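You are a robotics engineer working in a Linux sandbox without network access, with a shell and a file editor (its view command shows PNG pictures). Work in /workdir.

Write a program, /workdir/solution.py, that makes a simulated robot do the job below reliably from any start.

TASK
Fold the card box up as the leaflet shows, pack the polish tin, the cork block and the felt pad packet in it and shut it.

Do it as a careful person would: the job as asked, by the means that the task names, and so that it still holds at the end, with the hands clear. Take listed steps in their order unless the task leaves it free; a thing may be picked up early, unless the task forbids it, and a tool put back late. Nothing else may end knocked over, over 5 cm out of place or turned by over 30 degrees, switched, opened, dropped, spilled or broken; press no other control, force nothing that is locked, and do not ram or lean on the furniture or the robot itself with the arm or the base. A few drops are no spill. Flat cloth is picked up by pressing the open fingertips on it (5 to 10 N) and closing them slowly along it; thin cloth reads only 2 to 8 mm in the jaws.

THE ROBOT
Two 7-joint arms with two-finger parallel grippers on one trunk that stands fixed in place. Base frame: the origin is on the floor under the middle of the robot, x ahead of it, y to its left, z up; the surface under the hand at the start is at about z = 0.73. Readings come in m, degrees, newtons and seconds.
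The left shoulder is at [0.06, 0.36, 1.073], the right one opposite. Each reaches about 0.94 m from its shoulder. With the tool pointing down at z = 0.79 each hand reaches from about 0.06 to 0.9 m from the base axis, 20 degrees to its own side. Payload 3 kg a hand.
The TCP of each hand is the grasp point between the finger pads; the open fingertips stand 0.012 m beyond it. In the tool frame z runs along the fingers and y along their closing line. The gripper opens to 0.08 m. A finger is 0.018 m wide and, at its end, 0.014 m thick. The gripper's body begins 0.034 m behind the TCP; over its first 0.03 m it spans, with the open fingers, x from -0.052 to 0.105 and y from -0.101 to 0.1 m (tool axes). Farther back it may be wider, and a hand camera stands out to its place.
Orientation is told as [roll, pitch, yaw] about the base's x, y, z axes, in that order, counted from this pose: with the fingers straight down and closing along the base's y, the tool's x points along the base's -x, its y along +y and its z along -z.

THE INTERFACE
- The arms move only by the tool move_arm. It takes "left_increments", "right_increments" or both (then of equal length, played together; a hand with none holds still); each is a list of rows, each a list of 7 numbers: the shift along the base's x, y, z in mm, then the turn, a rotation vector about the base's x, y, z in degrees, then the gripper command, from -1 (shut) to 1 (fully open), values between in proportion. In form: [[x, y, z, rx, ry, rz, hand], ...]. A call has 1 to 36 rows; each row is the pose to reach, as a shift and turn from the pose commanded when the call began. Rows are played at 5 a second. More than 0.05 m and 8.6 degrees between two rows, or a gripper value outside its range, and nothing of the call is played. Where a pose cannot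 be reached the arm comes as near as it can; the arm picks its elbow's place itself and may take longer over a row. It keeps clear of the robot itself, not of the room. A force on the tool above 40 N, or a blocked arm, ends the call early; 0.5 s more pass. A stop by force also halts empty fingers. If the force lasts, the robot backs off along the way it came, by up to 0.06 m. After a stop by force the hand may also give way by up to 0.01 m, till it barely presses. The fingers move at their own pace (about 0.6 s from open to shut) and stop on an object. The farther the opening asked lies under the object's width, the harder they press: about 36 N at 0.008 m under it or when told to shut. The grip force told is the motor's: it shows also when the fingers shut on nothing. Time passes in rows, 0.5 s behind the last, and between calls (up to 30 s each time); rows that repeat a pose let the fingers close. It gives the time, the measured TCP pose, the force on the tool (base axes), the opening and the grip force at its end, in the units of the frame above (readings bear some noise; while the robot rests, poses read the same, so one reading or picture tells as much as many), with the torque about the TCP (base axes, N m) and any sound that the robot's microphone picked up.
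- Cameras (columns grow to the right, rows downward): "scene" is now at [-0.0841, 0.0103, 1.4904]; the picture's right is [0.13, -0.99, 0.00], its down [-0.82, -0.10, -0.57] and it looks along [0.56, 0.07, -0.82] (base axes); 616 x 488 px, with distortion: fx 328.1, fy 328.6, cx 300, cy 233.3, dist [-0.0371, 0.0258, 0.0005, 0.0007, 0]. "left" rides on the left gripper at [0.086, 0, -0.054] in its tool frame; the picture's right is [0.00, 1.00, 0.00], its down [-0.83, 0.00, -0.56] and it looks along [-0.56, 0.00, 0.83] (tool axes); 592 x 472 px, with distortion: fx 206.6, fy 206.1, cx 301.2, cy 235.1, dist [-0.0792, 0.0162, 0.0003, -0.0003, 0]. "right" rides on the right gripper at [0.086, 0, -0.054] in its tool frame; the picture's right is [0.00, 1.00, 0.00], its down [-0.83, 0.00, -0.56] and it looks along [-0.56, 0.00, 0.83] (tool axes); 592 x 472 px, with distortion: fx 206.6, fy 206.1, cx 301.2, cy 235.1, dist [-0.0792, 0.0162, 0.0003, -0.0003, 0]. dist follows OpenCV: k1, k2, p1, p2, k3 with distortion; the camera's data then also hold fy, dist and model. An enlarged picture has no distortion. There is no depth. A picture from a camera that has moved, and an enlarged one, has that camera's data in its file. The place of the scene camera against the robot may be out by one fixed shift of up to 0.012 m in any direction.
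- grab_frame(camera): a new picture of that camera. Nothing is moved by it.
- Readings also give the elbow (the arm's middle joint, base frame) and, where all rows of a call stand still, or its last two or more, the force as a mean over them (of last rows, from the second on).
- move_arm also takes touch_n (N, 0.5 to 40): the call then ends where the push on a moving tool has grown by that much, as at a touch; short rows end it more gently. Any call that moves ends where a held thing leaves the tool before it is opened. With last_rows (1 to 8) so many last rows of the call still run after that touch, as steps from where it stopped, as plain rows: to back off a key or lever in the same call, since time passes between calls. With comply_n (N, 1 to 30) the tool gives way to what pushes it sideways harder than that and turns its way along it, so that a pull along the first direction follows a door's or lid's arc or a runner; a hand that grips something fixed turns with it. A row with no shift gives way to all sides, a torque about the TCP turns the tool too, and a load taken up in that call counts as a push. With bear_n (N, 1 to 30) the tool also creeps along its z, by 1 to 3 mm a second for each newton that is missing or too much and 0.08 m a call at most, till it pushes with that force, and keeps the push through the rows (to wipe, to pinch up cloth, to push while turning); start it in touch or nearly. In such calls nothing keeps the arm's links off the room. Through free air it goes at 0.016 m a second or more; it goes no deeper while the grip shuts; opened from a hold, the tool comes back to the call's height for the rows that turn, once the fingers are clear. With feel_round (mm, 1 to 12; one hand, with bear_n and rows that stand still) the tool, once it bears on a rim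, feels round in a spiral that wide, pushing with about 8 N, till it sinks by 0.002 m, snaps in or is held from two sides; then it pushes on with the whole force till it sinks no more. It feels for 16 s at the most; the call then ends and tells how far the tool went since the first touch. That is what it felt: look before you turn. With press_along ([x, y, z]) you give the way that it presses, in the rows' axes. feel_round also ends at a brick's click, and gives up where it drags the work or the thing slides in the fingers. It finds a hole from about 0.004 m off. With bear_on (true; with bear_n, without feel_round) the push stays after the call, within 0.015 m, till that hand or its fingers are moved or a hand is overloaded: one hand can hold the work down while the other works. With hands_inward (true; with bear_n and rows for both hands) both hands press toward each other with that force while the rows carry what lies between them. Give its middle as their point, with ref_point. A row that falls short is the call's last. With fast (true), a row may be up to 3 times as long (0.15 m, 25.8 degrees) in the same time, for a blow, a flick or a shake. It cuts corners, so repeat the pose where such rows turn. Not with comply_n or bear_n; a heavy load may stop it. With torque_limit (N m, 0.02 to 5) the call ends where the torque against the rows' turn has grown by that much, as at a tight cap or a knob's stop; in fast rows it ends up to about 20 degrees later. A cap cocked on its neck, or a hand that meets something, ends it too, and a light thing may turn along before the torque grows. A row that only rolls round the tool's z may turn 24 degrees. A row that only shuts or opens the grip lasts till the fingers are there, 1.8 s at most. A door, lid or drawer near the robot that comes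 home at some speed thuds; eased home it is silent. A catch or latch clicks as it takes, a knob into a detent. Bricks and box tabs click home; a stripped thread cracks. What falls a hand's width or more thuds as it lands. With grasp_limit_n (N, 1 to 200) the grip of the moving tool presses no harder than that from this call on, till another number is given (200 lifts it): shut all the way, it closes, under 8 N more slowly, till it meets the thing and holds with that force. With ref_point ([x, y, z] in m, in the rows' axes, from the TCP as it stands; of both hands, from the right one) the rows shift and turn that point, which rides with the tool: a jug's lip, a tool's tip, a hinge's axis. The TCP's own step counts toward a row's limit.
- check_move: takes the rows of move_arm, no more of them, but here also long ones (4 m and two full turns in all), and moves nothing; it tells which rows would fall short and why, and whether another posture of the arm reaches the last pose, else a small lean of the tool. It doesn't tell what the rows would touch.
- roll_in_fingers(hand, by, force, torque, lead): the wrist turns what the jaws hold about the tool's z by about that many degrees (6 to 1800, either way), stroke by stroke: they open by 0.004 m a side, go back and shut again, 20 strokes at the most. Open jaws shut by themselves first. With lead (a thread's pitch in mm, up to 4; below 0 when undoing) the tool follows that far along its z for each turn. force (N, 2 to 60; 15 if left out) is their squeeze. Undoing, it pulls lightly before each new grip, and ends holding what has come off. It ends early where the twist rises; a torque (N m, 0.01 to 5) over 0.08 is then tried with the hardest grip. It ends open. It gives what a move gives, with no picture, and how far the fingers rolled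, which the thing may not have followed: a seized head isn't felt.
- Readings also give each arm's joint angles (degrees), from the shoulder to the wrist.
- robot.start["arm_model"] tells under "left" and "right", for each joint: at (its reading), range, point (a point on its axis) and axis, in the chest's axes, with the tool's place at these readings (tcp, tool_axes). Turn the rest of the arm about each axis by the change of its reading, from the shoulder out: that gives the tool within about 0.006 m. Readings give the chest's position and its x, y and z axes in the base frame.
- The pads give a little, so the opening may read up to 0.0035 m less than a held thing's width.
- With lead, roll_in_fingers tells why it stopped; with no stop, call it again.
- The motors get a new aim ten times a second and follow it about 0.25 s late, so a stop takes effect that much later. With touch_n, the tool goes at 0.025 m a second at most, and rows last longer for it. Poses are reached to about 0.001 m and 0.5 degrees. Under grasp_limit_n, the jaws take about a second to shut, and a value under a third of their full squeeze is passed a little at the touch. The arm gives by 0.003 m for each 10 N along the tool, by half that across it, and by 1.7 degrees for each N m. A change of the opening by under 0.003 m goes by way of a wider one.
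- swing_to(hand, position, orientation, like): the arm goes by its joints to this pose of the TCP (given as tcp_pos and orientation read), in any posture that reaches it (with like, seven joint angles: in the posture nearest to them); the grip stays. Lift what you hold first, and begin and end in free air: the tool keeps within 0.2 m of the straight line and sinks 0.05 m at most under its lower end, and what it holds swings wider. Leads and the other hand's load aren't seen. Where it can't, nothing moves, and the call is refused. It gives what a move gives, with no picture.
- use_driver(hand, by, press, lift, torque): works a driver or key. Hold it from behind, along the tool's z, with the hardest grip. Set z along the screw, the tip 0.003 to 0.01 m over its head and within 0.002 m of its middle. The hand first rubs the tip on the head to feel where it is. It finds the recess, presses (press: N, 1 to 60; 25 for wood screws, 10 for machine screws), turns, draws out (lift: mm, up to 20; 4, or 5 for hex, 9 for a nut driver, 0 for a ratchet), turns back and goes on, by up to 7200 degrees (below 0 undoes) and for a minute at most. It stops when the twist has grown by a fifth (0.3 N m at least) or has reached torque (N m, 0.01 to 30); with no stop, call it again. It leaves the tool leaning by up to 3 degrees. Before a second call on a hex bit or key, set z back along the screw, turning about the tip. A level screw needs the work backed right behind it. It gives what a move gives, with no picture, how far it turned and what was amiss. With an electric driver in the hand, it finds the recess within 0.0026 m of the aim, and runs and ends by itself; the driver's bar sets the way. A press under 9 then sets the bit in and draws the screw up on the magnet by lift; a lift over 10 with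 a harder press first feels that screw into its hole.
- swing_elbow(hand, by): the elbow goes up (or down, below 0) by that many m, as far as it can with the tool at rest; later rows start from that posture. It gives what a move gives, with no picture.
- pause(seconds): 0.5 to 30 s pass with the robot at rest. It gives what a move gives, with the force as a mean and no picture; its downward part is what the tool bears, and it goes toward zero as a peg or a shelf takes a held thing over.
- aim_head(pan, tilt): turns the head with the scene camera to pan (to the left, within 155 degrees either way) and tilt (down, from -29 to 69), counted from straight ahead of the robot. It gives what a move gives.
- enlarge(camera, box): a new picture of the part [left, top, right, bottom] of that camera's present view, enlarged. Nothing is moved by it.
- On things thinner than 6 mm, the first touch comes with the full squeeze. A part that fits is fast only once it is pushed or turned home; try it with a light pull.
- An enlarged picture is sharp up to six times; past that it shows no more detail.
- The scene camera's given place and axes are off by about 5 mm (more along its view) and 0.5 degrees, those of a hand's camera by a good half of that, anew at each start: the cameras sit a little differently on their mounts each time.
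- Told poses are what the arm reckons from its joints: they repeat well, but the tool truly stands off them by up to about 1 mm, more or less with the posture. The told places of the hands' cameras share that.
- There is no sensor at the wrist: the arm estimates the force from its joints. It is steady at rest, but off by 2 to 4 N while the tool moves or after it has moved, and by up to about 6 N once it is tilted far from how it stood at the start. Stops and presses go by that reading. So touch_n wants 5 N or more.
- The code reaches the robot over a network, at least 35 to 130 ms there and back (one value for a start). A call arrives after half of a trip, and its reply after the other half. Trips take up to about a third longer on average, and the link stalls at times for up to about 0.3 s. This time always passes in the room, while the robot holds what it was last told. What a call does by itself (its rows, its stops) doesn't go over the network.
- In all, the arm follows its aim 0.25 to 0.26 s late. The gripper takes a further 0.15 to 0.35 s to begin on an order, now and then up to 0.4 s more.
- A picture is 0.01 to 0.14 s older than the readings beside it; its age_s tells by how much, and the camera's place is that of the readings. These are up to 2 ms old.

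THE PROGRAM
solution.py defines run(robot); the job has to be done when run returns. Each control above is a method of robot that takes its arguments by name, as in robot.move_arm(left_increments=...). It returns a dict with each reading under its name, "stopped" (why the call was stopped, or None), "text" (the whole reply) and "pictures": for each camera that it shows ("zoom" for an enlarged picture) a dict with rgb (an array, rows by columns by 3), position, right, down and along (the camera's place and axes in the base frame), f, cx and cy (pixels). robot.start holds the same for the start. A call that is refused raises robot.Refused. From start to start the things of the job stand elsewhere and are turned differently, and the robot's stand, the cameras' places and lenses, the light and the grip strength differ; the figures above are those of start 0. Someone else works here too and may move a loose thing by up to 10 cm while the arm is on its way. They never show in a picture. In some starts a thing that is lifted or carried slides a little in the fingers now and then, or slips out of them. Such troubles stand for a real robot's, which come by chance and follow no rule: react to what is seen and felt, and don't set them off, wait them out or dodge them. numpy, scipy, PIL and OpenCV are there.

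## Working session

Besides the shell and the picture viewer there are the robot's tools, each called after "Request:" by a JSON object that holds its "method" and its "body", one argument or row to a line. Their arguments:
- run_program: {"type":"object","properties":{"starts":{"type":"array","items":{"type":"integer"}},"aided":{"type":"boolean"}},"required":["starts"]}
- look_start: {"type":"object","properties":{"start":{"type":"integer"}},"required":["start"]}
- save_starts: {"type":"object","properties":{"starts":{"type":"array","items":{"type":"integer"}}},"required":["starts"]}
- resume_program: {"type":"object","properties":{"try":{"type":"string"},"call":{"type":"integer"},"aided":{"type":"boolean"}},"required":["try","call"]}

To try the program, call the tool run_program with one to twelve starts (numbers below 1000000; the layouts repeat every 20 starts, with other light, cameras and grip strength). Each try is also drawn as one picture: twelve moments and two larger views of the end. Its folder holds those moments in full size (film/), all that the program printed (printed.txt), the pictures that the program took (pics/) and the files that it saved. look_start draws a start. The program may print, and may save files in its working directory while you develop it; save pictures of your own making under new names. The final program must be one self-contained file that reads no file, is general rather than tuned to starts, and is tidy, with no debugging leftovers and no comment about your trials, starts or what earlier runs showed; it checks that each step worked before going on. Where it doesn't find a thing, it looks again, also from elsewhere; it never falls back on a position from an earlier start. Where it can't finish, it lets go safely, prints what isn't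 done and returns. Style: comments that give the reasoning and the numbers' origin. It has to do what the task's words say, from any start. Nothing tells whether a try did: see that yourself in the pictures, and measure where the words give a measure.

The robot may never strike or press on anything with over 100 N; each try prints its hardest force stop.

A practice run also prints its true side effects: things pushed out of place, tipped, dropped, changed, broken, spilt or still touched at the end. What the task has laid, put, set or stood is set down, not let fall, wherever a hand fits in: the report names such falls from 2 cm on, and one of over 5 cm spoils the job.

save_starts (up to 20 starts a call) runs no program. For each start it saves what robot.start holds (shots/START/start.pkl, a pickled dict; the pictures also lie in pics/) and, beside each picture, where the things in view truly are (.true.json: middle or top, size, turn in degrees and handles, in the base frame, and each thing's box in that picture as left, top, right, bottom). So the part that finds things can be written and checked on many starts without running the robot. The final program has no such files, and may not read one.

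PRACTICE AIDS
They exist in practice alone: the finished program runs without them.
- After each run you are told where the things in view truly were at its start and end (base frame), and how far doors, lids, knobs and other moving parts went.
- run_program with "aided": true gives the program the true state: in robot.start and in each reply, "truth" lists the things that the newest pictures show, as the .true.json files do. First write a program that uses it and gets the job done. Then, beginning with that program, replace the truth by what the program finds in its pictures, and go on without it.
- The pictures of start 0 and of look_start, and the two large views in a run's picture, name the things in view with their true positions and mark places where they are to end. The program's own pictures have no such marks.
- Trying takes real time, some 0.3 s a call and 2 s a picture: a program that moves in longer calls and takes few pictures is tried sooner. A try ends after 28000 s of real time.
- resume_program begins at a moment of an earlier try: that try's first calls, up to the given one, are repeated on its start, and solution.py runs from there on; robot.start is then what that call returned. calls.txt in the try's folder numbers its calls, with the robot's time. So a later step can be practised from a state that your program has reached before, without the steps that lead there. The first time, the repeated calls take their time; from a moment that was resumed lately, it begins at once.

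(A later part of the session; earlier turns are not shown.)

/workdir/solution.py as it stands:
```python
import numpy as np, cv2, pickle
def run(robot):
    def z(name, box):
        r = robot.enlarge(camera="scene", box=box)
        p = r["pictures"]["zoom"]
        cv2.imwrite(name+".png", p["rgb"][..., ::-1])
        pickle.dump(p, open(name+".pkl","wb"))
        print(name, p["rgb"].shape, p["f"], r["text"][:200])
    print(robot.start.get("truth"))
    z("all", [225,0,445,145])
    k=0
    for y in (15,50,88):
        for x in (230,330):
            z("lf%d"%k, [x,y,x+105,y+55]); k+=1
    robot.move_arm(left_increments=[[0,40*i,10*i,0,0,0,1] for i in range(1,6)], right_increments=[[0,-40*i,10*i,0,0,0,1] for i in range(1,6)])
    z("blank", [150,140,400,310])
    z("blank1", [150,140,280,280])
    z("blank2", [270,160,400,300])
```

View /workdir/tmp/rect.png

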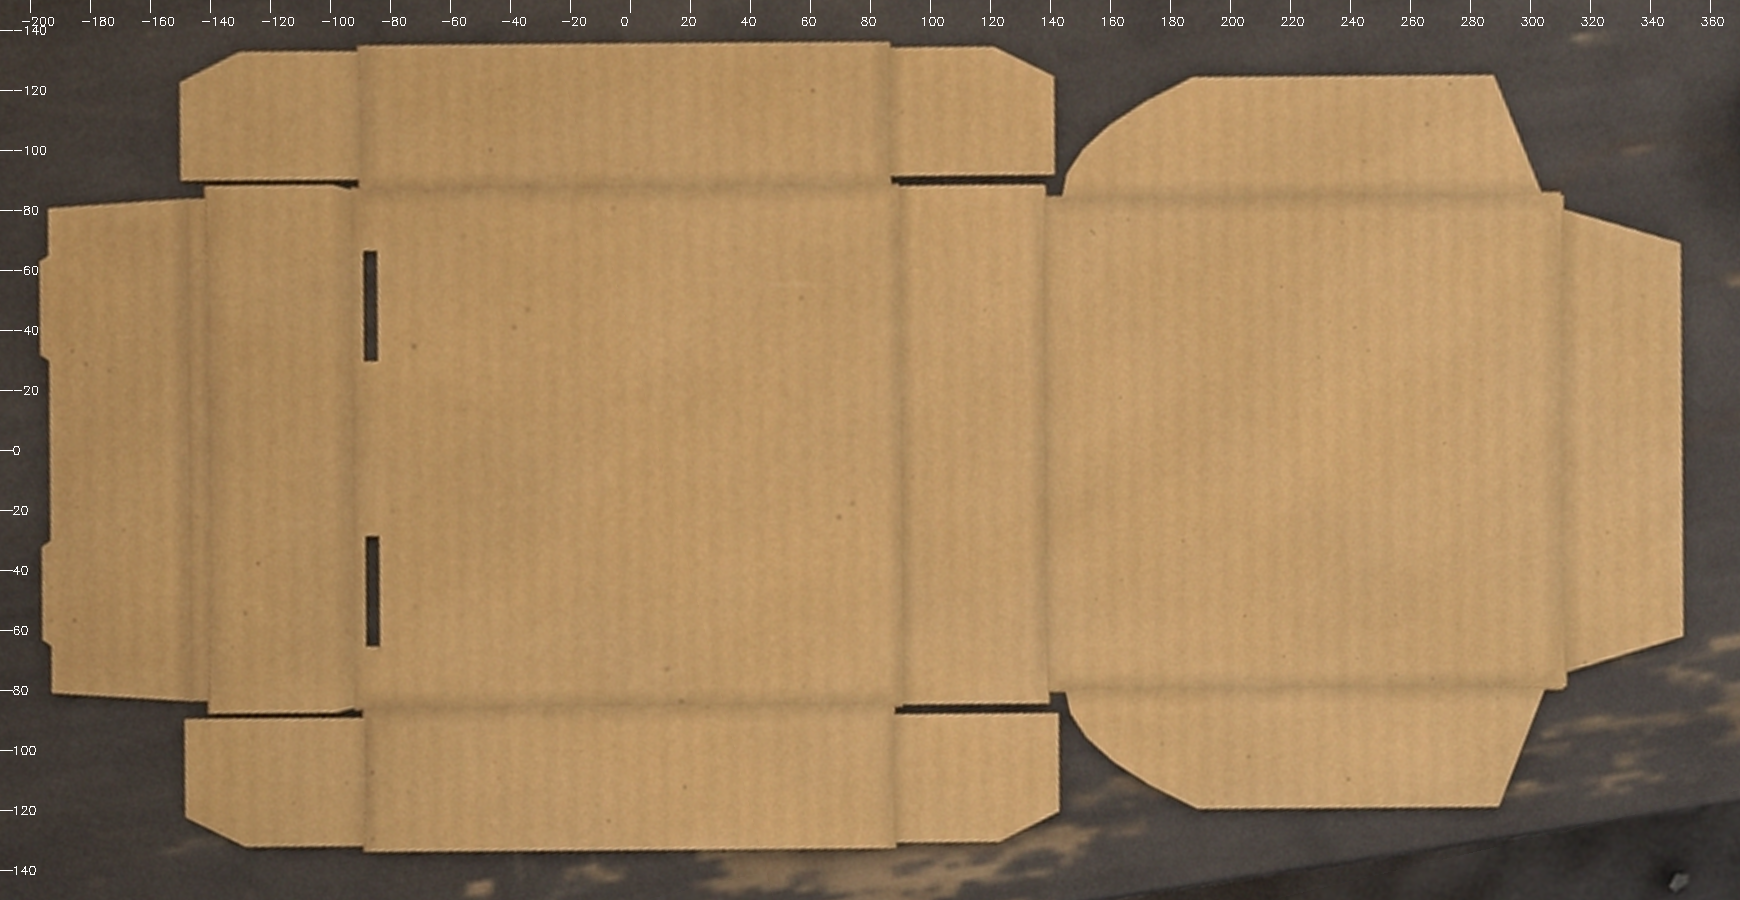

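```bash
cd /workdir; mkdir -p dev
cat > dev/lib.py <<'EOF'
import numpy as np, cv2, pickle, time
from scipy.spatial.transform import Rotation as Rot, Slerp
R0=np.diag([-1.,1,-1])
def rpy(r,p,y): return Rot.from_euler('xyz',[r,p,y],degrees=True).as_matrix()@R0
def rv(v): return Rot.from_rotvec(np.asarray(v,float),degrees=True).as_matrix()
def unit(v): v=np.asarray(v,float); return v/np.linalg.norm(v)
np.set_printoptions(precision=1,suppress=True,linewidth=200)
class Bot:
    def __init__(s,robot):
        s.r=robot; s.last=robot.start; s.cmd={}; s.g={}; s.n=0
        for h in ('left','right'):
            s.sync(h); s.g[h]=np.clip(s.last[h+'_grip_width']/0.04-1,-1,1)
    def meas(s,h): return np.array(s.last[h+'_tcp_pos'])*1000, rpy(*s.last[h+'_orientation'])
    def sync(s,h): s.cmd[h]=s.meas(h)
    def F(s,h): return np.array(s.last[h+'_ft_force'])
    def go(s,left=None,right=None,step=30,turn=7,**kw):
        """lists of (p,R,opening mm or None)"""
        W={h:w for h,w in (('left',left),('right',right)) if w}
        n=max(len(w) for w in W.values()); rows={h:[] for h in W}
        cur={h:(s.cmd[h][0],s.cmd[h][1],s.g[h]) for h in W}
        for i in range(n):
            k=1; nx={}
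            for h,w in W.items():
                t=w[min(i,len(w)-1)]
                g=cur[h][2] if len(t)<3 or t[2] is None else t[2]/40-1
                nx[h]=(np.asarray(t[0],float),t[1],g)
                a=np.degrees(Rot.from_matrix(t[1]@cur[h][1].T).magnitude())
                k=max(k,int(np.ceil(np.linalg.norm(nx[h][0]-cur[h][0])/step-1e-6)),int(np.ceil(a/turn-1e-6)))
            for h in W:
                d=Rot.from_matrix(nx[h][1]@cur[h][1].T).as_rotvec(degrees=True)
                for j in range(1,k+1):
                    f=j/k
                    rows[h].append((cur[h][0]+(nx[h][0]-cur[h][0])*f,rv(d*f)@cur[h][1],nx[h][2]))
            cur=nx
        N=len(next(iter(rows.values())))
        for a in range(0,N,36):
            args={}
            for h in W:
                p0,Q0=s.cmd[h]
                args[h+'_increments']=[[*map(float,p-p0),*map(float,Rot.from_matrix(Q@Q0.T).as_rotvec(degrees=True)),float(g)] for p,Q,g in rows[h][a:a+36]]
            s.last=s.r.move_arm(**args,**kw); s.n+=1
            for h in W:
                p,Q,g=rows[h][a:a+36][-1]; s.cmd[h]=(p,Q); s.g[h]=g
            if s.last['stopped'] or 'bear_n' in kw or 'comply_n' in kw:
                for h in W: s.sync(h)
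            if s.last['stopped']:
                if 'touch_n' not in kw: print('STOP',s.last['stopped'])
                return False
            for h in W:
                e=np.linalg.norm(s.meas(h)[0]-s.cmd[h][0])
                if e>8: print('SHORT',h,round(e,1),[l for l in s.last['text'].split('\n') if not l.startswith(('left_','right_','chest','clock','head'))])
        return True
    def zoom(s,name,P,half,cam='scene'):
        c=s.r.start['pictures'][cam] if cam=='scene' and 'scene' in s.r.start['pictures'] else s.r.grab_frame(camera=cam)['pictures'][cam]
        d=np.asarray(P)/1000-c['position']; z=d@c['along']
        x=d@c['right']/z*c['f']+c['cx']; y=d@c['down']/z*c['f']+c['cy']; w=half/1000/z*c['f']
        H,Wd=c['rgb'].shape[:2]
        r=s.r.enlarge(camera=cam,box=[int(max(0,x-w)),int(max(0,y-w*.79)),int(min(Wd,x+w)),int(min(H,y+w*.79))]); s.n+=1
        p=r['pictures']['zoom']; cv2.imwrite(name+'.png',p['rgb'][...,::-1]); pickle.dump(p,open(name+'.pkl','wb'))
        s.truth=r.get('truth')
        return r
    def grab(s,name,cam):
        r=s.r.grab_frame(camera=cam); s.n+=1
        p=r['pictures'][cam]; cv2.imwrite(name+'.png',p['rgb'][...,::-1])
        s.truth=r.get('truth')
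        return r
SHORT={'right side':'Rs','left side':'Ls','right front ear':'Rfe','left front ear':'Lfe','right back ear':'Rbe','left back ear':'Lbe','front wall':'fw','wall top':'wt','inner wall':'iw','back wall':'bw','lid':'lid','right lid wing':'Rw','left lid wing':'Lw','lid flap':'fl'}
def angles(tr):
    if not tr: return 'no truth'
    T={t['name']:t for t in tr}; o=''
    if 'card box' in T: b=T['card box']; o+='box %s y%s t%s '%(b['centre'],b['yaw'],b['tilt'])
    return o+' '.join('%s=%.0f'%(v,T['card box '+k]['now']) for k,v in SHORT.items() if 'card box '+k in T)
class Frame:
    def __init__(s,c,yaw):
        s.c=np.array([c[0],c[1],730.]); s.R=rv([0,0,yaw]); s.yaw=yaw
    def p(s,u,v,z): return s.c+s.R@np.array([u,v,z],float)
    def inv(s,P): return s.R.T@(np.asarray(P)-s.c)
def true_frame(tr):
    T={t['name']:t for t in tr}; b=T['card box']; c=np.array(b['centre'])*1000; yaw=b['yaw']
    for k in ('card box lid flap','card box lid','card box inner wall'):
        if k in T:
            d=np.array(T[k]['pivot'])*1000-c
            if np.hypot(*d[:2])>130:
                if k.endswith('wall'): d=-d
                y=np.degrees(np.arctan2(-d[0],d[1])); yaw=yaw+np.clip((y-yaw+180)%360-180,-.5,.5); break
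    return Frame(c,yaw)
EOF
cat > dev/mk.sh <<'EOF'
#!/bin/bash
cd /workdir; cat dev/lib.py "$@" > solution.py; python3 -m py_compile solution.py
EOF
chmod +x dev/mk.sh
cat > dev/mont.py <<'EOF'
import sys,cv2,glob,numpy as np,os
# usage: mont.py rundir|last cols scale names...
d=sys.argv[1]
if d=='last': d=sorted(glob.glob('/workdir/runs/*'))[-1]
elif not os.path.isdir(d): d=glob.glob('/workdir/runs/'+d+'_*')[0]
cols=int(sys.argv[2]); sc=float(sys.argv[3]); fs=[]
for n in sys.argv[4:]: fs+=sorted(glob.glob(d+'/'+n+'.png'))
ims=[]
for f in fs:
    im=cv2.resize(cv2.imread(f),(int(616*sc),int(488*sc)),interpolation=cv2.INTER_AREA)
    cv2.putText(im,os.path.basename(f)[:-4],(4,14),0,0.5,(0,255,255),1); ims.append(im)
while len(ims)%cols: ims.append(ims[0]*0)
cv2.imwrite('/workdir/tmp/m.png',np.vstack([np.hstack(ims[i:i+cols]) for i in range(0,len(ims),cols)]))
EOF
cat > dev/e1.py <<'EOF'
def run(robot):
    b=Bot(robot); c=robot.start['pictures']['scene']
    C=c['position']*1000
    P=np.array([480,-450,950.])
    d=P-C; az=np.degrees(np.arctan2(d[1],d[0])); el=np.degrees(np.arctan2(-d[2],np.hypot(*d[:2])))
    tilt=rv(np.cross([0,0,1],unit([d[0],d[1],0]))*el)
    t0=time.time()
    b.go(right=[(P,tilt@rpy(0,0,az-90),80)]); print(b.last['text'], b.last.keys(), angles(b.last.get('truth')))
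    b.zoom('a1',P+[0,0,50],150); b.zoom('a2',P+[0,0,10],50)
    b.go(right=[(P,tilt@rpy(0,0,az),80)])
    b.zoom('a3',P+[0,0,50],150); b.zoom('a4',P+[0,0,10],70)
    b.go(right=[(P,tilt@rpy(0,0,az),0)]*5)
    b.zoom('a5',P+[0,0,10],50); b.grab('a6','right')
    print(time.time()-t0)
    # support of the shut fingertips in various leans, felt on the table
    Q=np.array([540,-290,730.])
    for r,p in [(0,0),(0,15),(0,30),(0,45),(0,-30),(15,0),(25,0)]:
        R=rpy(r,p,0)
        b.go(right=[(Q+[0,0,40],R,0),(Q+[0,0,20],R,0)])
        b.go(right=[(Q+[0,0,0],R,0)],step=1,touch_n=6)
        print(r,p,b.meas('right')[0]-Q,b.F('right'),b.last['stopped'],b.last['clock'])
        b.go(right=[(Q+[0,0,40],R,0)])
    print(time.time()-t0)
EOF
dev/mk.sh dev/e1.py
```

```text
(no output)
```

Request:
{"method": "run_program", "body": {
  "starts": [8],
  "aided": true
}}

```text
start 8: the program ran to its end; ended at 43 s after 30 calls; force stops 0; side effects: none; picture: runs/003_start8/film.png
truly, at the start (base frame, m): card box middle [0.583, -0.083, 0.731], turned -11.0 degrees; polish tin middle [0.458, -0.388, 0.74], turned -171.0 degrees; card box inside top [0.584, -0.081, 0.733], turned -11.0 degrees; cork block middle [0.392, -0.18, 0.739], turned 84.0 degrees; felt pad packet middle [0.63, 0.411, 0.74], turned -66.0 degrees; card box lid middle [0.626, 0.139, 0.731], turned to 0.0 degrees (shut 90.0, open 0.0); card box lid flap middle [0.645, 0.244, 0.731], turned to 0.0 degrees (shut 90.0, open 0.0); card box left lid wing middle [0.527, 0.161, 0.731], turned to 0.0 degrees (shut 90.0, open 0.0); card box right lid wing middle [0.725, 0.124, 0.731], turned to 0.0 degrees (shut 90.0, open 0.0); card box back wall middle [0.605, 0.031, 0.731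], turned to 0.0 degrees (shut 90.0, open 0.0); card box left back ear middle [0.496, 0.051, 0.731], turned to 0.0 degrees (shut 90.0, open 0.0); leaflet middle [0.86, 0.164, 0.863], turned -73.0 degrees; card box right back ear middle [0.713, 0.01, 0.731], turned to 0.0 degrees (shut 90.0, open 0.0); card box inner wall middle [0.552, -0.25, 0.731], turned to 0.0 degrees (shut 90.0, open 0.0); card box wall top middle [0.557, -0.224, 0.731], turned to 0.0 degrees (shut 90.0, open 0.0); card box right front ear middle [0.67, -0.219, 0.732], turned to -0.0 degrees (shut 90.0, open 0.0)
truly, at the end (base frame, m): card box middle [0.583, -0.083, 0.731], turned -11.0 degrees; polish tin middle [0.458, -0.388, 0.74], turned -171.0 degrees; card box inside top [0.584, -0.081, 0.733], turned -11.0 degrees; cork block middle [0.392, -0.18, 0.739], turned 84.0 degrees; felt pad packet middle [0.63, 0.411, 0.74], turned -66.0 degrees; card box inner wall middle [0.552, -0.25, 0.731], turned to 0.0 degrees (shut 90.0, open 0.0); card box wall top middle [0.557, -0.224, 0.731], turned to 0.0 degrees (shut 90.0, open 0.0); card box front wall middle [0.562, -0.197, 0.731], turned to 0.0 degrees (shut 90.0, open 0.0); card box left front ear middle [0.453, -0.178, 0.731], turned to 0.0 degrees (shut 90.0, open 0.0); card box right front ear middle [0.67, -0.219, 0.732], turned to -0.0 degrees (shut 90.0, open 0.0); card box left side middle [0.475, -0.062, 0.731], turned to 0.0 degrees (shut 90.0, open 0.0); card box right side middle [0.692, -0.103, 0.731], turned to -0.0 degrees (shut 90.0, open 0.0); card box lid middle [0.626, 0.139, 0.731], turned to 0.0 degrees (shut 90.0, open 0.0); card box lid flap middle [0.645, 0.244, 0.731], turned to 0.0 degrees (shut 90.0, open 0.0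); card box left lid wing middle [0.527, 0.161, 0.731], turned to 0.0 degrees (shut 90.0, open 0.0); card box right lid wing middle [0.725, 0.124, 0.731], turned to 0.0 degrees (shut 90.0, open 0.0)
truly, parts that move: card box lid turns from 90 (shut) to 0 (open) degrees: 0 at the start, 0 to 0 on the way, 0 at the end; card box lid flap turns from 90 (shut) to 0 (open) degrees: 0 at the start, 0 to 0 on the way, 0 at the end; card box left lid wing turns from 90 (shut) to 0 (open) degrees: 0 at the start, 0 to 0 on the way, 0 at the end; card box right lid wing turns from 90 (shut) to 0 (open) degrees: 0 at the start, 0 to 0 on the way, 0 at the end; card box back wall turns from 90 (shut) to 0 (open) degrees: 0 at the start, 0 to 0 on the way, 0 at the end; card box left back ear turns from 90 (shut) to 0 (open) degrees: 0 at the start, 0 to 0 on the way, 0 at the end; card box right back ear turns from 90 (shut) to 0 (open) degrees: 0 at the start, 0 to 0 on the way, 0 at the end; card box inner wall turns from 90 (shut) to 0 (open) degrees: 0 at the start, 0 to 0 on the way, 0 at the end
[0.1699, 0.3299, 1.3789]
right_tcp_pos: [0.4798, -0.4503, 0.9498]
right_orientation: [-10.4, -0.3, -28.6]
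right_ft_force: [0.3, 1.4, -0.4]
right_torque: [-0.17, 0.22, 0.01]
right_grip_width: 0.08
right_grasp_force: 0.0
right_joint angles: [-7.7, -7.5, -1.7, 146.6, -14.3, 45.0, 29.8]
right_elbow: [0.0999, -0.3681, 1.3968]
right joints allow a turn about the tool's z of: [90.0, -240.0]
chest position: [0.0, 0.0, 1.0731]
chest axes: [[1.0, 0.0, 0.0], [0.0, 1.0, -0.0001], [0.0, 0.0001, 1.0]] dict_keys(['stopped', 'text', 'clock', 'left_tcp_pos', 'left_orientation', 'left_ft_force', 'left_torque', 'left_grip_width', 'left_grasp_force', 'left_joint angles', 'left_elbow', 'right_tcp_pos', 'right_orientation', 'right_ft_force', 'right_torque', 'right_grip_width', 'right_grasp_force', 'right_joint angles', 'right_elbow', "right joints allow a turn about the tool's z of", 'chest position', 'chest axes', 'truth', 'pictures']) box [0.583, -0.083, 0.731] y-11.0 t0 Rbe=0 Lbe=0 fw=0 wt=0 iw=0 bw=0 lid=0 Rw=0 Lw=0 fl=0
12.054866552352905
0 0 [ 0.2  0.1 12.5] [ 0.8 -0.1  2.1] stopped in row 11 (right hand): the force on the tool changed by as much as was asked; the commanded pose now lies on the row's line, as far along as the tool got 13.5
0 15 [ 0.   0.  14.2] [ 1.1 -0.5  3.2] stopped in row 8 (right hand): the force on the tool changed by as much as was asked; the commanded pose now lies on the row's line, as far along as the tool got 17.7
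0 30 [ 0.2  0.4 15.1] [-1.1  1.9  1.3] stopped in row 8 (right hand): the force on the tool changed by as much as was asked; the commanded pose now lies on the row's line, as far along as the tool got 22.2
0 45 [-0.1 -0.2 15.1] [-1.2 -0.1  2.6] stopped in row 8 (right hand): the force on the tool changed by as much as was asked; the commanded pose now lies on the row's line, as far along as the tool got 26.6
0 -30 [-0.6 -0.4 15.7] [-0.6  0.9  1. ] stopped in row 8 (right hand): the force on the tool changed by as much as was asked; the commanded pose now lies on the row's line, as far along as the tool got 33.9
15 0 [ 0.3  0.8 15.8] [-0.7  0.2  1.5] stopped in row 6 (right hand): the force on the tool changed by as much as was asked; the commanded pose now lies on the row's line, as far along as the tool got 38.2
25 0 [-0.1 -0.8 16.9] [-0.7  2.1  0.9] stopped in row 6 (right hand): the force on the tool changed by as much as was asked; the commanded pose now lies on the row's line, as far along as the tool got 42.0
44.152931690216064
```

```bash
cd /workdir; python3 dev/mont.py last 3 1 'a?'
```

```text
(no output)
```

View /workdir/tmp/m.png

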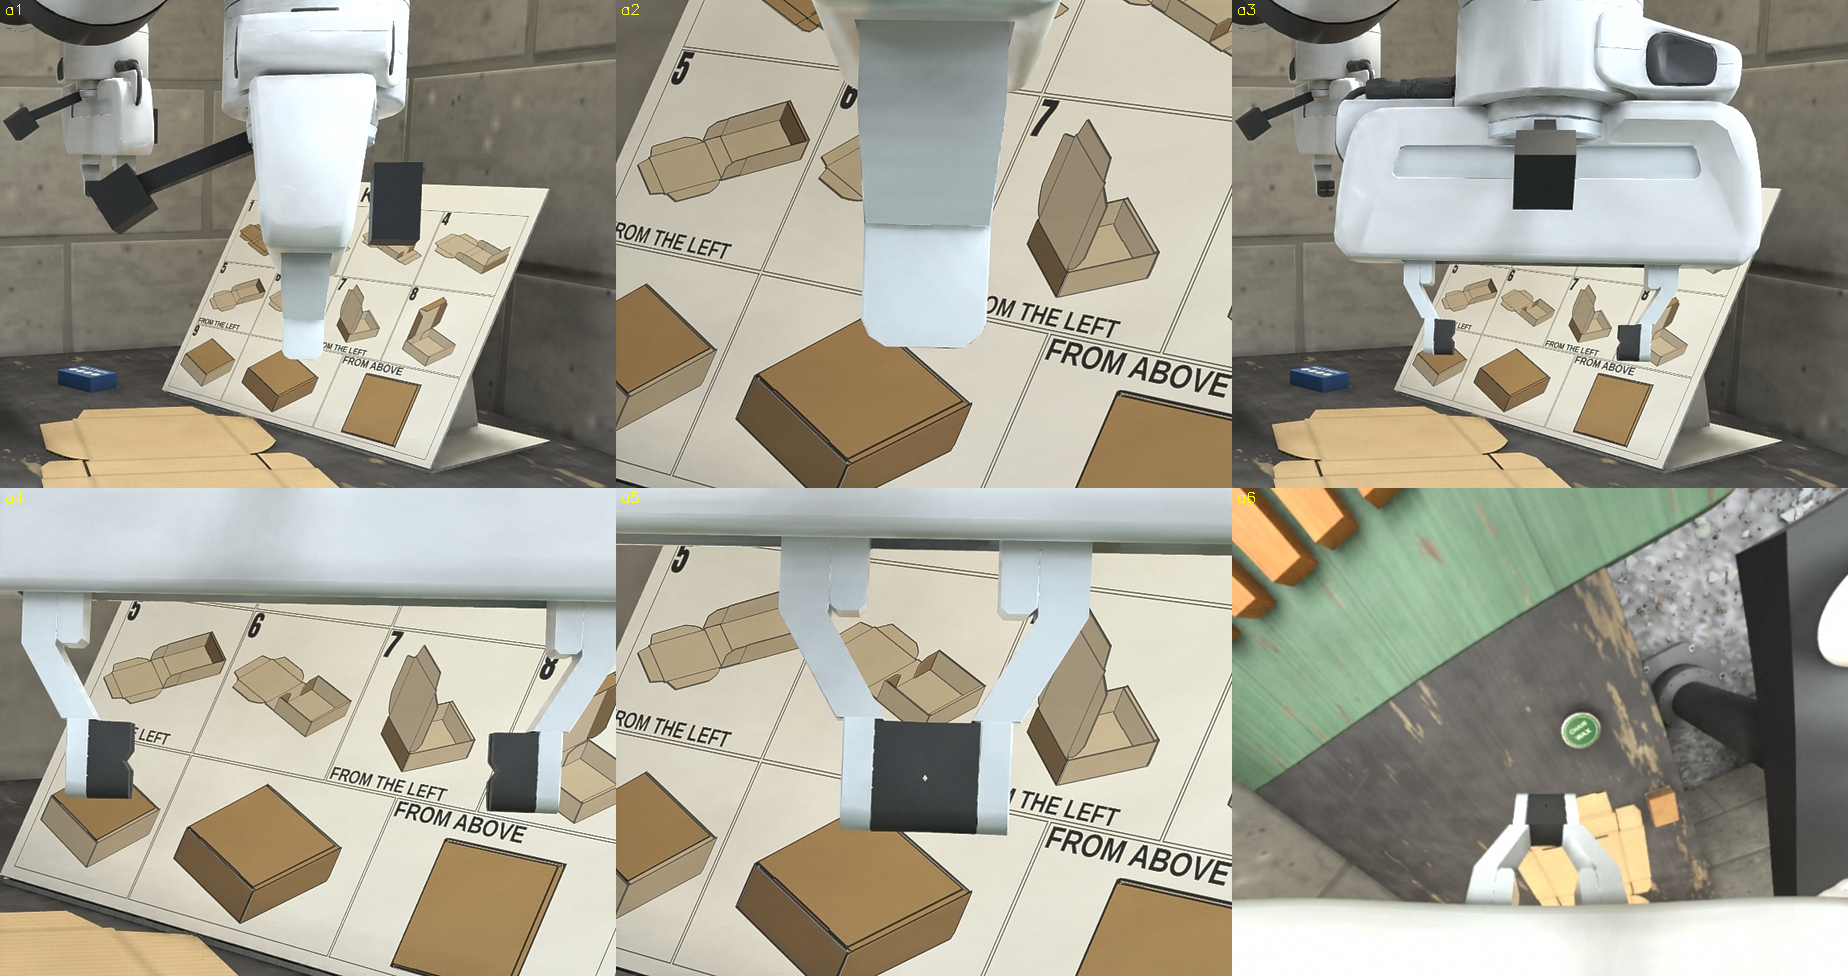

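```bash
cd /workdir
cat > dev/e2.py <<'EOF'
def run(robot):
    b=Bot(robot); f=true_frame(robot.start['truth']); print(f.c,f.yaw)
    RL=f.R@rv([-22,0,0])@rpy(0,0,-90); RR=f.R@rv([18,0,0])@rpy(0,0,90)
    def tip(R,P,x=0,y=0): return P-R@np.array([x,y,12.3])
    # left: lowest edge at tool x=+9
    b.go(left=[(tip(RL,f.p(20,25,120),9),RL,0),(tip(RL,f.p(20,25,10),9),RL,0)],right=[(tip(RR,f.p(-160,-25,120),9),RR,0),(tip(RR,f.p(-160,-25,8),9),RR,0)])
    b.go(left=[(tip(RL,f.p(20,25,-3),9),RL,0)],step=1,touch_n=6); print('L',b.meas('left')[0]-tip(RL,f.p(20,25,0),9),b.F('left'))
    b.go(right=[(tip(RR,f.p(-160,-25,-5),9),RR,0)],step=1,touch_n=6); z0=(b.meas('right')[0]-tip(RR,f.p(-160,-25,0),9))[2]; print('R',z0,b.F('right'))
    b.go(left=[(tip(RL,f.p(20,25,-1),9),RL,0)],step=1); print('L',b.meas('left')[0]-tip(RL,f.p(20,25,0),9),b.F('left'))
    def arc(th,r): 
        t=np.radians(th); return (tip(RR,f.p(-86.5-r*np.cos(t)-14,-25,z0+0.5+r*np.sin(t)*(1 if th<30 else 1-0.35*min(1,(th-30)/60))),9),RR,0)
    b.go(right=[arc(0,56)]); b.zoom('a00',f.p(0,0,30),220); print(angles(b.truth))
    b.go(right=[arc(0,47)],step=2); print(f.inv(b.meas('right')[0]),b.F('right'),b.F('left'))
    k=1
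    for a,c in [(0,10),(10,20),(20,40),(40,60)]:
        b.go(right=[arc(t,47) for t in np.linspace(a,c,6)]); print(c,b.F('right'),b.F('left'),angles(b.last['truth']))
        b.zoom('a%02d'%k,f.p(0,0,30),220); k+=1
    for c in (60,90,110,130):
        b.go(right=[arc(t,47) for t in np.linspace(60,c,6)]); print(c,b.F('right'),angles(b.last['truth']))
        b.zoom('a%02d'%k,f.p(0,0,30),220); k+=1
        p=arc(60,47)
        b.go(right=[p,(p[0]+f.R@[-35,0,0],RR,0)],step=10); print('  rel',b.F('right'),angles(b.last['truth']))
        b.last=robot.pause(seconds=5); print('  5s',angles(b.last['truth']))
        b.zoom('a%02d'%k,f.p(0,0,30),220); k+=1
    b.last=robot.pause(seconds=20); print('  25s',angles(b.last['truth']))
EOF
dev/mk.sh dev/e2.py
```

```text
(no output)
```

Request:
{"method": "run_program", "body": {
  "starts": [8],
  "aided": true
}}

```text
start 8: the program ran to its end; ended at 82 s after 36 calls; force stops 0; side effects: care box is still touched; picture: runs/004_start8/film.png
truly, at the start (base frame, m): card box middle [0.583, -0.083, 0.731], turned -11.0 degrees; polish tin middle [0.458, -0.388, 0.74], turned -171.0 degrees; card box inside top [0.584, -0.081, 0.733], turned -11.0 degrees; cork block middle [0.392, -0.18, 0.739], turned 84.0 degrees; felt pad packet middle [0.63, 0.411, 0.74], turned -66.0 degrees; card box lid middle [0.626, 0.139, 0.731], turned to 0.0 degrees (shut 90.0, open 0.0); card box lid flap middle [0.645, 0.244, 0.731], turned to 0.0 degrees (shut 90.0, open 0.0); card box left lid wing middle [0.527, 0.161, 0.731], turned to 0.0 degrees (shut 90.0, open 0.0); card box right lid wing middle [0.725, 0.124, 0.731], turned to 0.0 degrees (shut 90.0, open 0.0); card box back wall middle [0.605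, 0.031, 0.731], turned to 0.0 degrees (shut 90.0, open 0.0); card box left back ear middle [0.496, 0.051, 0.731], turned to 0.0 degrees (shut 90.0, open 0.0); leaflet middle [0.86, 0.164, 0.863], turned -73.0 degrees; card box right back ear middle [0.713, 0.01, 0.731], turned to 0.0 degrees (shut 90.0, open 0.0); card box inner wall middle [0.552, -0.25, 0.731], turned to 0.0 degrees (shut 90.0, open 0.0); card box wall top middle [0.557, -0.224, 0.731], turned to 0.0 degrees (shut 90.0, open 0.0); card box right front ear middle [0.67, -0.219, 0.732], turned to -0.0 degrees (shut 90.0, open 0.0)
truly, at the end (base frame, m): card box middle [0.584, -0.083, 0.731], turned -11.0 degrees; polish tin middle [0.458, -0.388, 0.74], turned -171.0 degrees; card box inside top [0.585, -0.082, 0.733], turned -11.0 degrees; cork block middle [0.392, -0.18, 0.739], turned 84.0 degrees; felt pad packet middle [0.63, 0.411, 0.74], turned -66.0 degrees; card box left side middle [0.475, -0.063, 0.732], turned to 0.0 degrees (shut 90.0, open 0.0); card box right side middle [0.693, -0.104, 0.731], turned to 0.0 degrees (shut 90.0, open 0.0); card box back wall middle [0.606, 0.03, 0.731], turned to 0.0 degrees (shut 90.0, open 0.0); card box left front ear middle [0.454, -0.179, 0.732], turned to -0.0 degrees (shut 90.0, open 0.0); card box right back ear middle [0.714, 0.009, 0.732], turned to 0.0 degrees (shut 90.0, open 0.0); card box front wall middle [0.563, -0.197, 0.732], turned to 0.0 degrees (shut 90.0, open 0.0); card box left back ear middle [0.497, 0.05, 0.732], turned to 0.0 degrees (shut 90.0, open 0.0); card box wall top middle [0.558, -0.224, 0.732], turned to -0.0 degrees (shut 90.0, open 0.0); card box right front ear middle [0.671, -0.219, 0.732], turned to -0.0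 degrees (shut 90.0, open 0.0); card box inner wall middle [0.553, -0.251, 0.732], turned to -0.0 degrees (shut 90.0, open 0.0); card box lid middle [0.626, 0.139, 0.732], turned to -0.0 degrees (shut 90.0, open 0.0)
truly, parts that move: card box lid turns from 90 (shut) to 0 (open) degrees: 0 at the start, 0 to 0 on the way, -0 at the end; card box lid flap turns from 90 (shut) to 0 (open) degrees: 0 at the start, 0 to 0 on the way, 0 at the end; card box left lid wing turns from 90 (shut) to 0 (open) degrees: 0 at the start, 0 to 0 on the way, 0 at the end; card box right lid wing turns from 90 (shut) to 0 (open) degrees: 0 at the start, 0 to 0 on the way, 0 at the end; card box back wall turns from 90 (shut) to 0 (open) degrees: 0 at the start, 0 to 0 on the way, 0 at the end; card box left back ear turns from 90 (shut) to 0 (open) degrees: 0 at the start, 0 to 0 on the way, 0 at the end; card box right back ear turns from 90 (shut) to 0 (open) degrees: 0 at the start, 0 to 0 on the way, 0 at the end; card box inner wall turns from 90 (shut) to 0 (open) degrees: 0 at the start, 0 to 0 on the way, -0 at the end
[583. -83. 730.] -10.878604766482539
L [ 0.2 -0.1  3.1] [ 0.1 -0.8  1.3]
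R -0.17914809980493374 [-0.8  0.  -0.9]
L [ 0.3 -0.2  2.9] [-3.2  1.5 10.4]
box [0.584, -0.083, 0.731] y-11.0 t0 Rs=0 Ls=0 Rfe=-0 Lfe=-0 Rbe=0 Lbe=0 fw=-0 wt=-0 iw=-0 bw=0 lid=-0
[-148.1  -20.    14.6] [-0.6 -0.6  0. ] [-3.8  1.6  9.5]
10 [-1.3 -0.8  0. ] [-3.   1.7  9.4] box [0.584, -0.083, 0.731] y-11.0 t0 Rs=0 Ls=0 Rfe=-0 Lfe=-0 Rbe=0 Lbe=0 fw=-0 wt=-0 iw=-0 bw=0 lid=-0
20 [-0.4  0.6  0.6] [-3.6  1.3  8.7] box [0.584, -0.083, 0.731] y-11.0 t0 Rs=0 Ls=0 Rfe=-0 Lfe=-0 Rbe=0 Lbe=0 fw=-0 wt=-0 iw=-0 bw=0 lid=-0
40 [-0.8  0.4 -0.2] [-3.7  2.   8.7] box [0.584, -0.083, 0.731] y-11.0 t0 Rs=0 Ls=0 Rfe=-0 Lfe=-0 Rbe=0 Lbe=0 fw=-0 wt=-0 iw=-0 bw=0 lid=-0
60 [-1.9  1.8  1.1] [-4.1  2.3  9.5] box [0.584, -0.083, 0.731] y-11.0 t0 Rs=0 Ls=0 Rfe=-0 Lfe=-0 Rbe=0 Lbe=0 fw=-0 wt=-0 iw=-0 bw=0 lid=-0
60 [-2.   2.4  0.8] box [0.584, -0.083, 0.731] y-11.0 t0 Rs=0 Ls=0 Rfe=-0 Lfe=-0 Rbe=0 Lbe=0 fw=-0 wt=-0 iw=-0 bw=0 lid=-0
  rel [0.4 0.6 0.9] box [0.584, -0.083, 0.731] y-11.0 t0 Rs=0 Ls=0 Rfe=-0 Lfe=-0 Rbe=0 Lbe=0 fw=-0 wt=-0 iw=-0 bw=0 lid=-0
  5s box [0.584, -0.083, 0.731] y-11.0 t0 Rs=0 Ls=0 Rfe=-0 Lfe=-0 Rbe=0 Lbe=0 fw=-0 wt=-0 iw=-0 bw=0 lid=-0
90 [-3.3 -0.4  0.2] box [0.584, -0.083, 0.731] y-11.0 t0 Rs=0 Ls=0 Rfe=-0 Lfe=-0 Rbe=0 Lbe=0 fw=-0 wt=-0 iw=-0 bw=0 lid=-0
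  rel [1.3 1.2 0. ] box [0.584, -0.083, 0.731] y-11.0 t0 Rs=0 Ls=0 Rfe=-0 Lfe=-0 Rbe=0 Lbe=0 fw=-0 wt=-0 iw=-0 bw=0 lid=-0
  5s box [0.584, -0.083, 0.731] y-11.0 t0 Rs=0 Ls=0 Rfe=-0 Lfe=-0 Rbe=0 Lbe=0 fw=-0 wt=-0 iw=-0 bw=0 lid=-0
110 [-2.1  1.9 -1. ] box [0.584, -0.083, 0.731] y-11.0 t0 Rs=0 Ls=0 Rfe=-0 Lfe=-0 Rbe=0 Lbe=0 fw=0 wt=-0 iw=-0 bw=0 lid=-0
  rel [0.5 0.4 1.8] box [0.584, -0.083, 0.731] y-11.0 t0 Rs=0 Ls=0 Rfe=-0 Lfe=-0 Rbe=0 Lbe=0 fw=0 wt=-0 iw=-0 bw=0 lid=-0
  5s box [0.584, -0.083, 0.731] y-11.0 t0 Rs=0 Ls=0 Rfe=-0 Lfe=-0 Rbe=0 Lbe=0 fw=0 wt=-0 iw=-0 bw=0 lid=-0
130 [-0.6  1.1  1.4] box [0.584, -0.083, 0.731] y-11.0 t0 Rs=0 Ls=0 Rfe=-0 Lfe=-0 Rbe=0 Lbe=0 fw=0 wt=-0 iw=-0 bw=0 lid=-0
  rel [-0.5  0.6  0.3] box [0.584, -0.083, 0.731] y-11.0 t0 Rs=0 Ls=0 Rfe=-0 Lfe=-0 Rbe=0 Lbe=0 fw=0 wt=-0 iw=-0 bw=0 lid=-0
  5s box [0.584, -0.083, 0.731] y-11.0 t0 Rs=0 Ls=0 Rfe=-0 Lfe=-0 Rbe=0 Lbe=0 fw=0 wt=-0 iw=-0 bw=0 lid=-0
  25s box [0.584, -0.083, 0.731] y-11.0 t0 Rs=0 Ls=0 Rfe=-0 Lfe=-0 Rbe=0 Lbe=0 fw=0 wt=-0 iw=-0 bw=0 lid=-0
```

```bash
cd /workdir; python3 dev/mont.py last 4 0.6 'a0[0-7]' 'a09' 'a1?'
```

```text
(no output)
```

View /workdir/tmp/m.png

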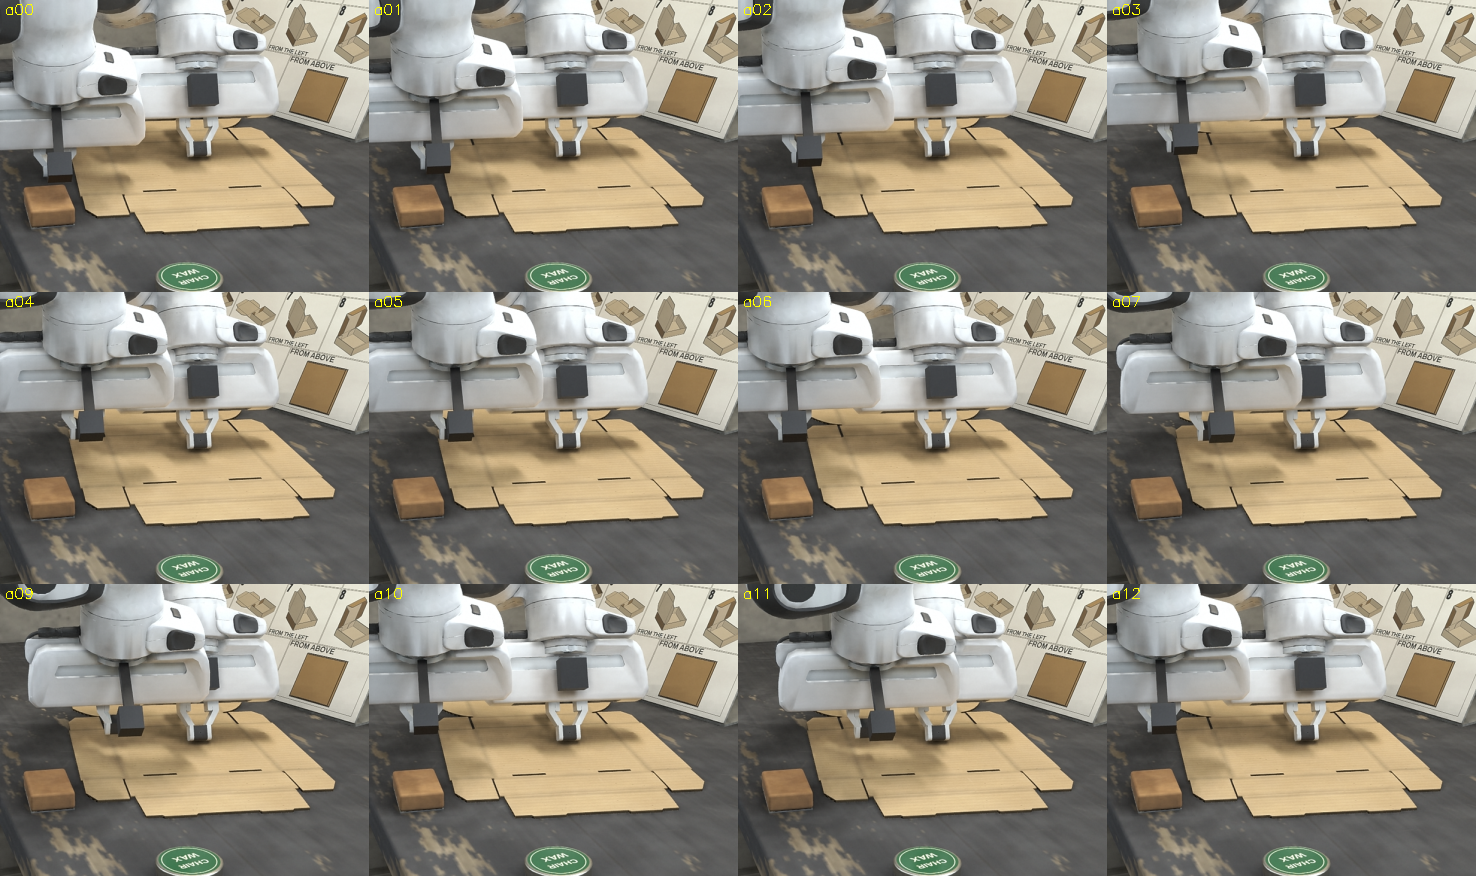

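```bash
cd /workdir; cat > dev/e2.py <<'EOF'
def run(robot):
    b=Bot(robot); f=true_frame(robot.start['truth']); print(f.c,f.yaw)
    RL=f.R@rv([-22,0,0])@rpy(0,0,-90); RR=f.R@rv([18,0,0])@rpy(0,0,90)
    def tip(R,P,x=0,y=0): return P-R@np.array([x,y,12.3])
    def ang(): 
        T={t['name']:t for t in b.last['truth']}; return T['card box']['centre'],T['card box']['yaw'],T.get('card box left side',{}).get('now')
    b.go(left=[(tip(RL,f.p(20,25,120),9),RL,0),(tip(RL,f.p(20,25,10),9),RL,0)],right=[(tip(RR,f.p(-160,-25,120),9),RR,0),(tip(RR,f.p(-160,-25,8),9),RR,0)])
    b.go(right=[(tip(RR,f.p(-160,-25,-5),9),RR,0)],step=1,touch_n=6); z0=(b.meas('right')[0]-tip(RR,f.p(-160,-25,0),9))[2]; print('R',z0,b.F('right'))
    b.go(left=[(tip(RL,f.p(20,25,-2),9),RL,0)],step=1); print('L',b.meas('left')[0]-tip(RL,f.p(20,25,0),9),b.F('left'))
    def arc(th,r): 
        t=np.radians(th); return (tip(RR,f.p(-86.5-r*np.cos(t)-14,-25,z0+0.4+r*np.sin(t)*(1 if th<30 else 1-0.35*min(1,(th-30)/60))),9),RR,0)
    b.go(right=[arc(0,56)]); b.zoom('a00',f.p(0,0,30),220); print(angles(b.truth))
    for r in (50,48,47,46,45,44):
        b.go(right=[arc(0,r)]*3,step=2); print(r,f.inv(b.meas('right')[0]),b.F('right'),b.F('left'),ang())
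    k=1; r=44
    for a,c in [(0,3),(3,10),(10,20),(20,40),(40,60)]:
        b.go(right=[arc(t,r) for t in np.linspace(a,c,6)]); print(c,b.F('right'),b.F('left'),ang())
    b.zoom('a%02d'%k,f.p(0,0,30),220); k+=1
    if ang()[2]<20: return
    for c in (60,90,110,130):
        b.go(right=[arc(t,r) for t in np.linspace(60,c,6)]); print(c,b.F('right'),ang())
        b.zoom('a%02d'%k,f.p(0,0,30),220); k+=1
        p=arc(60,r)
        b.go(right=[p,(p[0]+f.R@[-35,0,0],RR,0)],step=10); print('  rel',b.F('right'),ang())
        b.last=robot.pause(seconds=3); print('  3s',ang())
    b.last=robot.pause(seconds=10); print('  13s',ang())
    b.zoom('a%02d'%k,f.p(0,0,30),220); k+=1
EOF
dev/mk.sh dev/e2.py
```

```text
(no output)
```

Request:
{"method": "run_program", "body": {
  "starts": [8],
  "aided": true
}}

```text
start 8: the program ran to its end; ended at 27 s after 17 calls; force stops 0; side effects: care box is still touched; picture: runs/005_start8/film.png
truly, at the start (base frame, m): card box middle [0.583, -0.083, 0.731], turned -11.0 degrees; polish tin middle [0.458, -0.388, 0.74], turned -171.0 degrees; card box inside top [0.584, -0.081, 0.733], turned -11.0 degrees; cork block middle [0.392, -0.18, 0.739], turned 84.0 degrees; felt pad packet middle [0.63, 0.411, 0.74], turned -66.0 degrees; card box lid middle [0.626, 0.139, 0.731], turned to 0.0 degrees (shut 90.0, open 0.0); card box lid flap middle [0.645, 0.244, 0.731], turned to 0.0 degrees (shut 90.0, open 0.0); card box left lid wing middle [0.527, 0.161, 0.731], turned to 0.0 degrees (shut 90.0, open 0.0); card box right lid wing middle [0.725, 0.124, 0.731], turned to 0.0 degrees (shut 90.0, open 0.0); card box back wall middle [0.605, 0.031, 0.731], turned to 0.0 degrees (shut 90.0, open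 0.0); card box left back ear middle [0.496, 0.051, 0.731], turned to 0.0 degrees (shut 90.0, open 0.0); leaflet middle [0.86, 0.164, 0.863], turned -73.0 degrees; card box right back ear middle [0.713, 0.01, 0.731], turned to 0.0 degrees (shut 90.0, open 0.0); card box inner wall middle [0.552, -0.25, 0.731], turned to 0.0 degrees (shut 90.0, open 0.0); card box wall top middle [0.557, -0.224, 0.731], turned to 0.0 degrees (shut 90.0, open 0.0); card box right front ear middle [0.67, -0.219, 0.732], turned to -0.0 degrees (shut 90.0, open 0.0)
truly, at the end (base frame, m): card box middle [0.585, -0.083, 0.731], turned -10.0 degrees; polish tin middle [0.458, -0.388, 0.74], turned -171.0 degrees; card box inside top [0.585, -0.082, 0.733], turned -10.0 degrees; cork block middle [0.392, -0.18, 0.739], turned 84.0 degrees; felt pad packet middle [0.63, 0.411, 0.74], turned -66.0 degrees; card box left side middle [0.476, -0.064, 0.732], turned to 0.2 degrees (shut 90.0, open 0.0); card box right side middle [0.694, -0.103, 0.732], turned to 0.0 degrees (shut 90.0, open 0.0); card box back wall middle [0.606, 0.03, 0.731], turned to 0.0 degrees (shut 90.0, open 0.0); card box left front ear middle [0.455, -0.179, 0.732], turned to -0.0 degrees (shut 90.0, open 0.0); card box right back ear middle [0.714, 0.01, 0.732], turned to 0.0 degrees (shut 90.0, open 0.0); card box front wall middle [0.564, -0.197, 0.731], turned to -0.0 degrees (shut 90.0, open 0.0); card box left back ear middle [0.497, 0.05, 0.732], turned to 0.0 degrees (shut 90.0, open 0.0); card box wall top middle [0.559, -0.224, 0.732], turned to -0.0 degrees (shut 90.0, open 0.0); card box right front ear middle [0.673, -0.219, 0.732], turned to -0.0 degrees (shut 90.0, open 0.0); card box inner wall middle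 [0.554, -0.251, 0.732], turned to -0.0 degrees (shut 90.0, open 0.0); card box lid middle [0.626, 0.139, 0.732], turned to -0.0 degrees (shut 90.0, open 0.0)
truly, parts that move: card box lid turns from 90 (shut) to 0 (open) degrees: 0 at the start, 0 to 0 on the way, -0 at the end; card box lid flap turns from 90 (shut) to 0 (open) degrees: 0 at the start, 0 to 0 on the way, 0 at the end; card box left lid wing turns from 90 (shut) to 0 (open) degrees: 0 at the start, 0 to 0 on the way, 0 at the end; card box right lid wing turns from 90 (shut) to 0 (open) degrees: 0 at the start, 0 to 0 on the way, 0 at the end; card box back wall turns from 90 (shut) to 0 (open) degrees: 0 at the start, 0 to 0 on the way, 0 at the end; card box left back ear turns from 90 (shut) to 0 (open) degrees: 0 at the start, 0 to 0 on the way, 0 at the end; card box right back ear turns from 90 (shut) to 0 (open) degrees: 0 at the start, 0 to 0 on the way, 0 at the end; card box inner wall turns from 90 (shut) to 0 (open) degrees: 0 at the start, 0 to 0 on the way, -0 at the end
[583. -83. 730.] -10.878604766482539
R 0.02085190019511174 [-2.6 -1.2  0.3]
L [0.4 0.1 2.7] [-2.   1.2 10.8]
box [0.584, -0.083, 0.731] y-11.0 t0 Rs=0 Ls=0 Rfe=-0 Lfe=0 Rbe=0 Lbe=0 fw=-0 wt=-0 iw=-0 bw=0 lid=-0
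50 [-150.4  -20.    15. ] [-0.4 -0.8 -0.3] [-1.8  1.4 11.1] ([0.584, -0.083, 0.731], -11.0, 0.0)
48 [-148.6  -20.    15. ] [-0.5 -0.4 -0.1] [-2.   1.3 10.8] ([0.584, -0.083, 0.731], -11.0, 0.0)
47 [-148.   -20.3   15.2] [-1.6 -0.6 -0.1] [-2.2  1.2 10.9] ([0.584, -0.083, 0.731], -11.0, 0.0)
46 [-146.9  -20.4   15.2] [-1.4 -1.   0.4] [-2.4  1.4 10.7] ([0.584, -0.083, 0.731], -11.0, 0.0)
45 [-146.   -20.5   15. ] [-1.5 -1.   0.9] [-2.6  1.3 10.4] ([0.584, -0.083, 0.731], -11.0, 0.0)
44 [-145.8  -20.6   15. ] [-2.3 -0.5  0.4] [-2.2  1.3 10. ] ([0.584, -0.083, 0.731], -11.0, 0.0)
3 [-3.2 -1.3 -0.6] [-1.7  1.6 10.1] ([0.584, -0.083, 0.731], -11.0, 2.2)
10 [-3.5  0.9 -2.6] [-0.3  0.4  9.5] ([0.585, -0.083, 0.731], -11.0, 6.1)
20 [-0.5  1.4 -0.3] [0.  0.  9.6] ([0.585, -0.083, 0.731], -10.0, 0.2)
40 [-1.   0.8  0.6] [0.6 0.7 9.3] ([0.585, -0.083, 0.731], -10.0, 0.2)
60 [-2.5  0.   0.8] [ 0.4 -0.1  8.8] ([0.585, -0.083, 0.731], -10.0, 0.2)
```

```bash
cd /workdir; python3 dev/mont.py last 4 0.6 'a0[0-7]'
```

```text
(no output)
```

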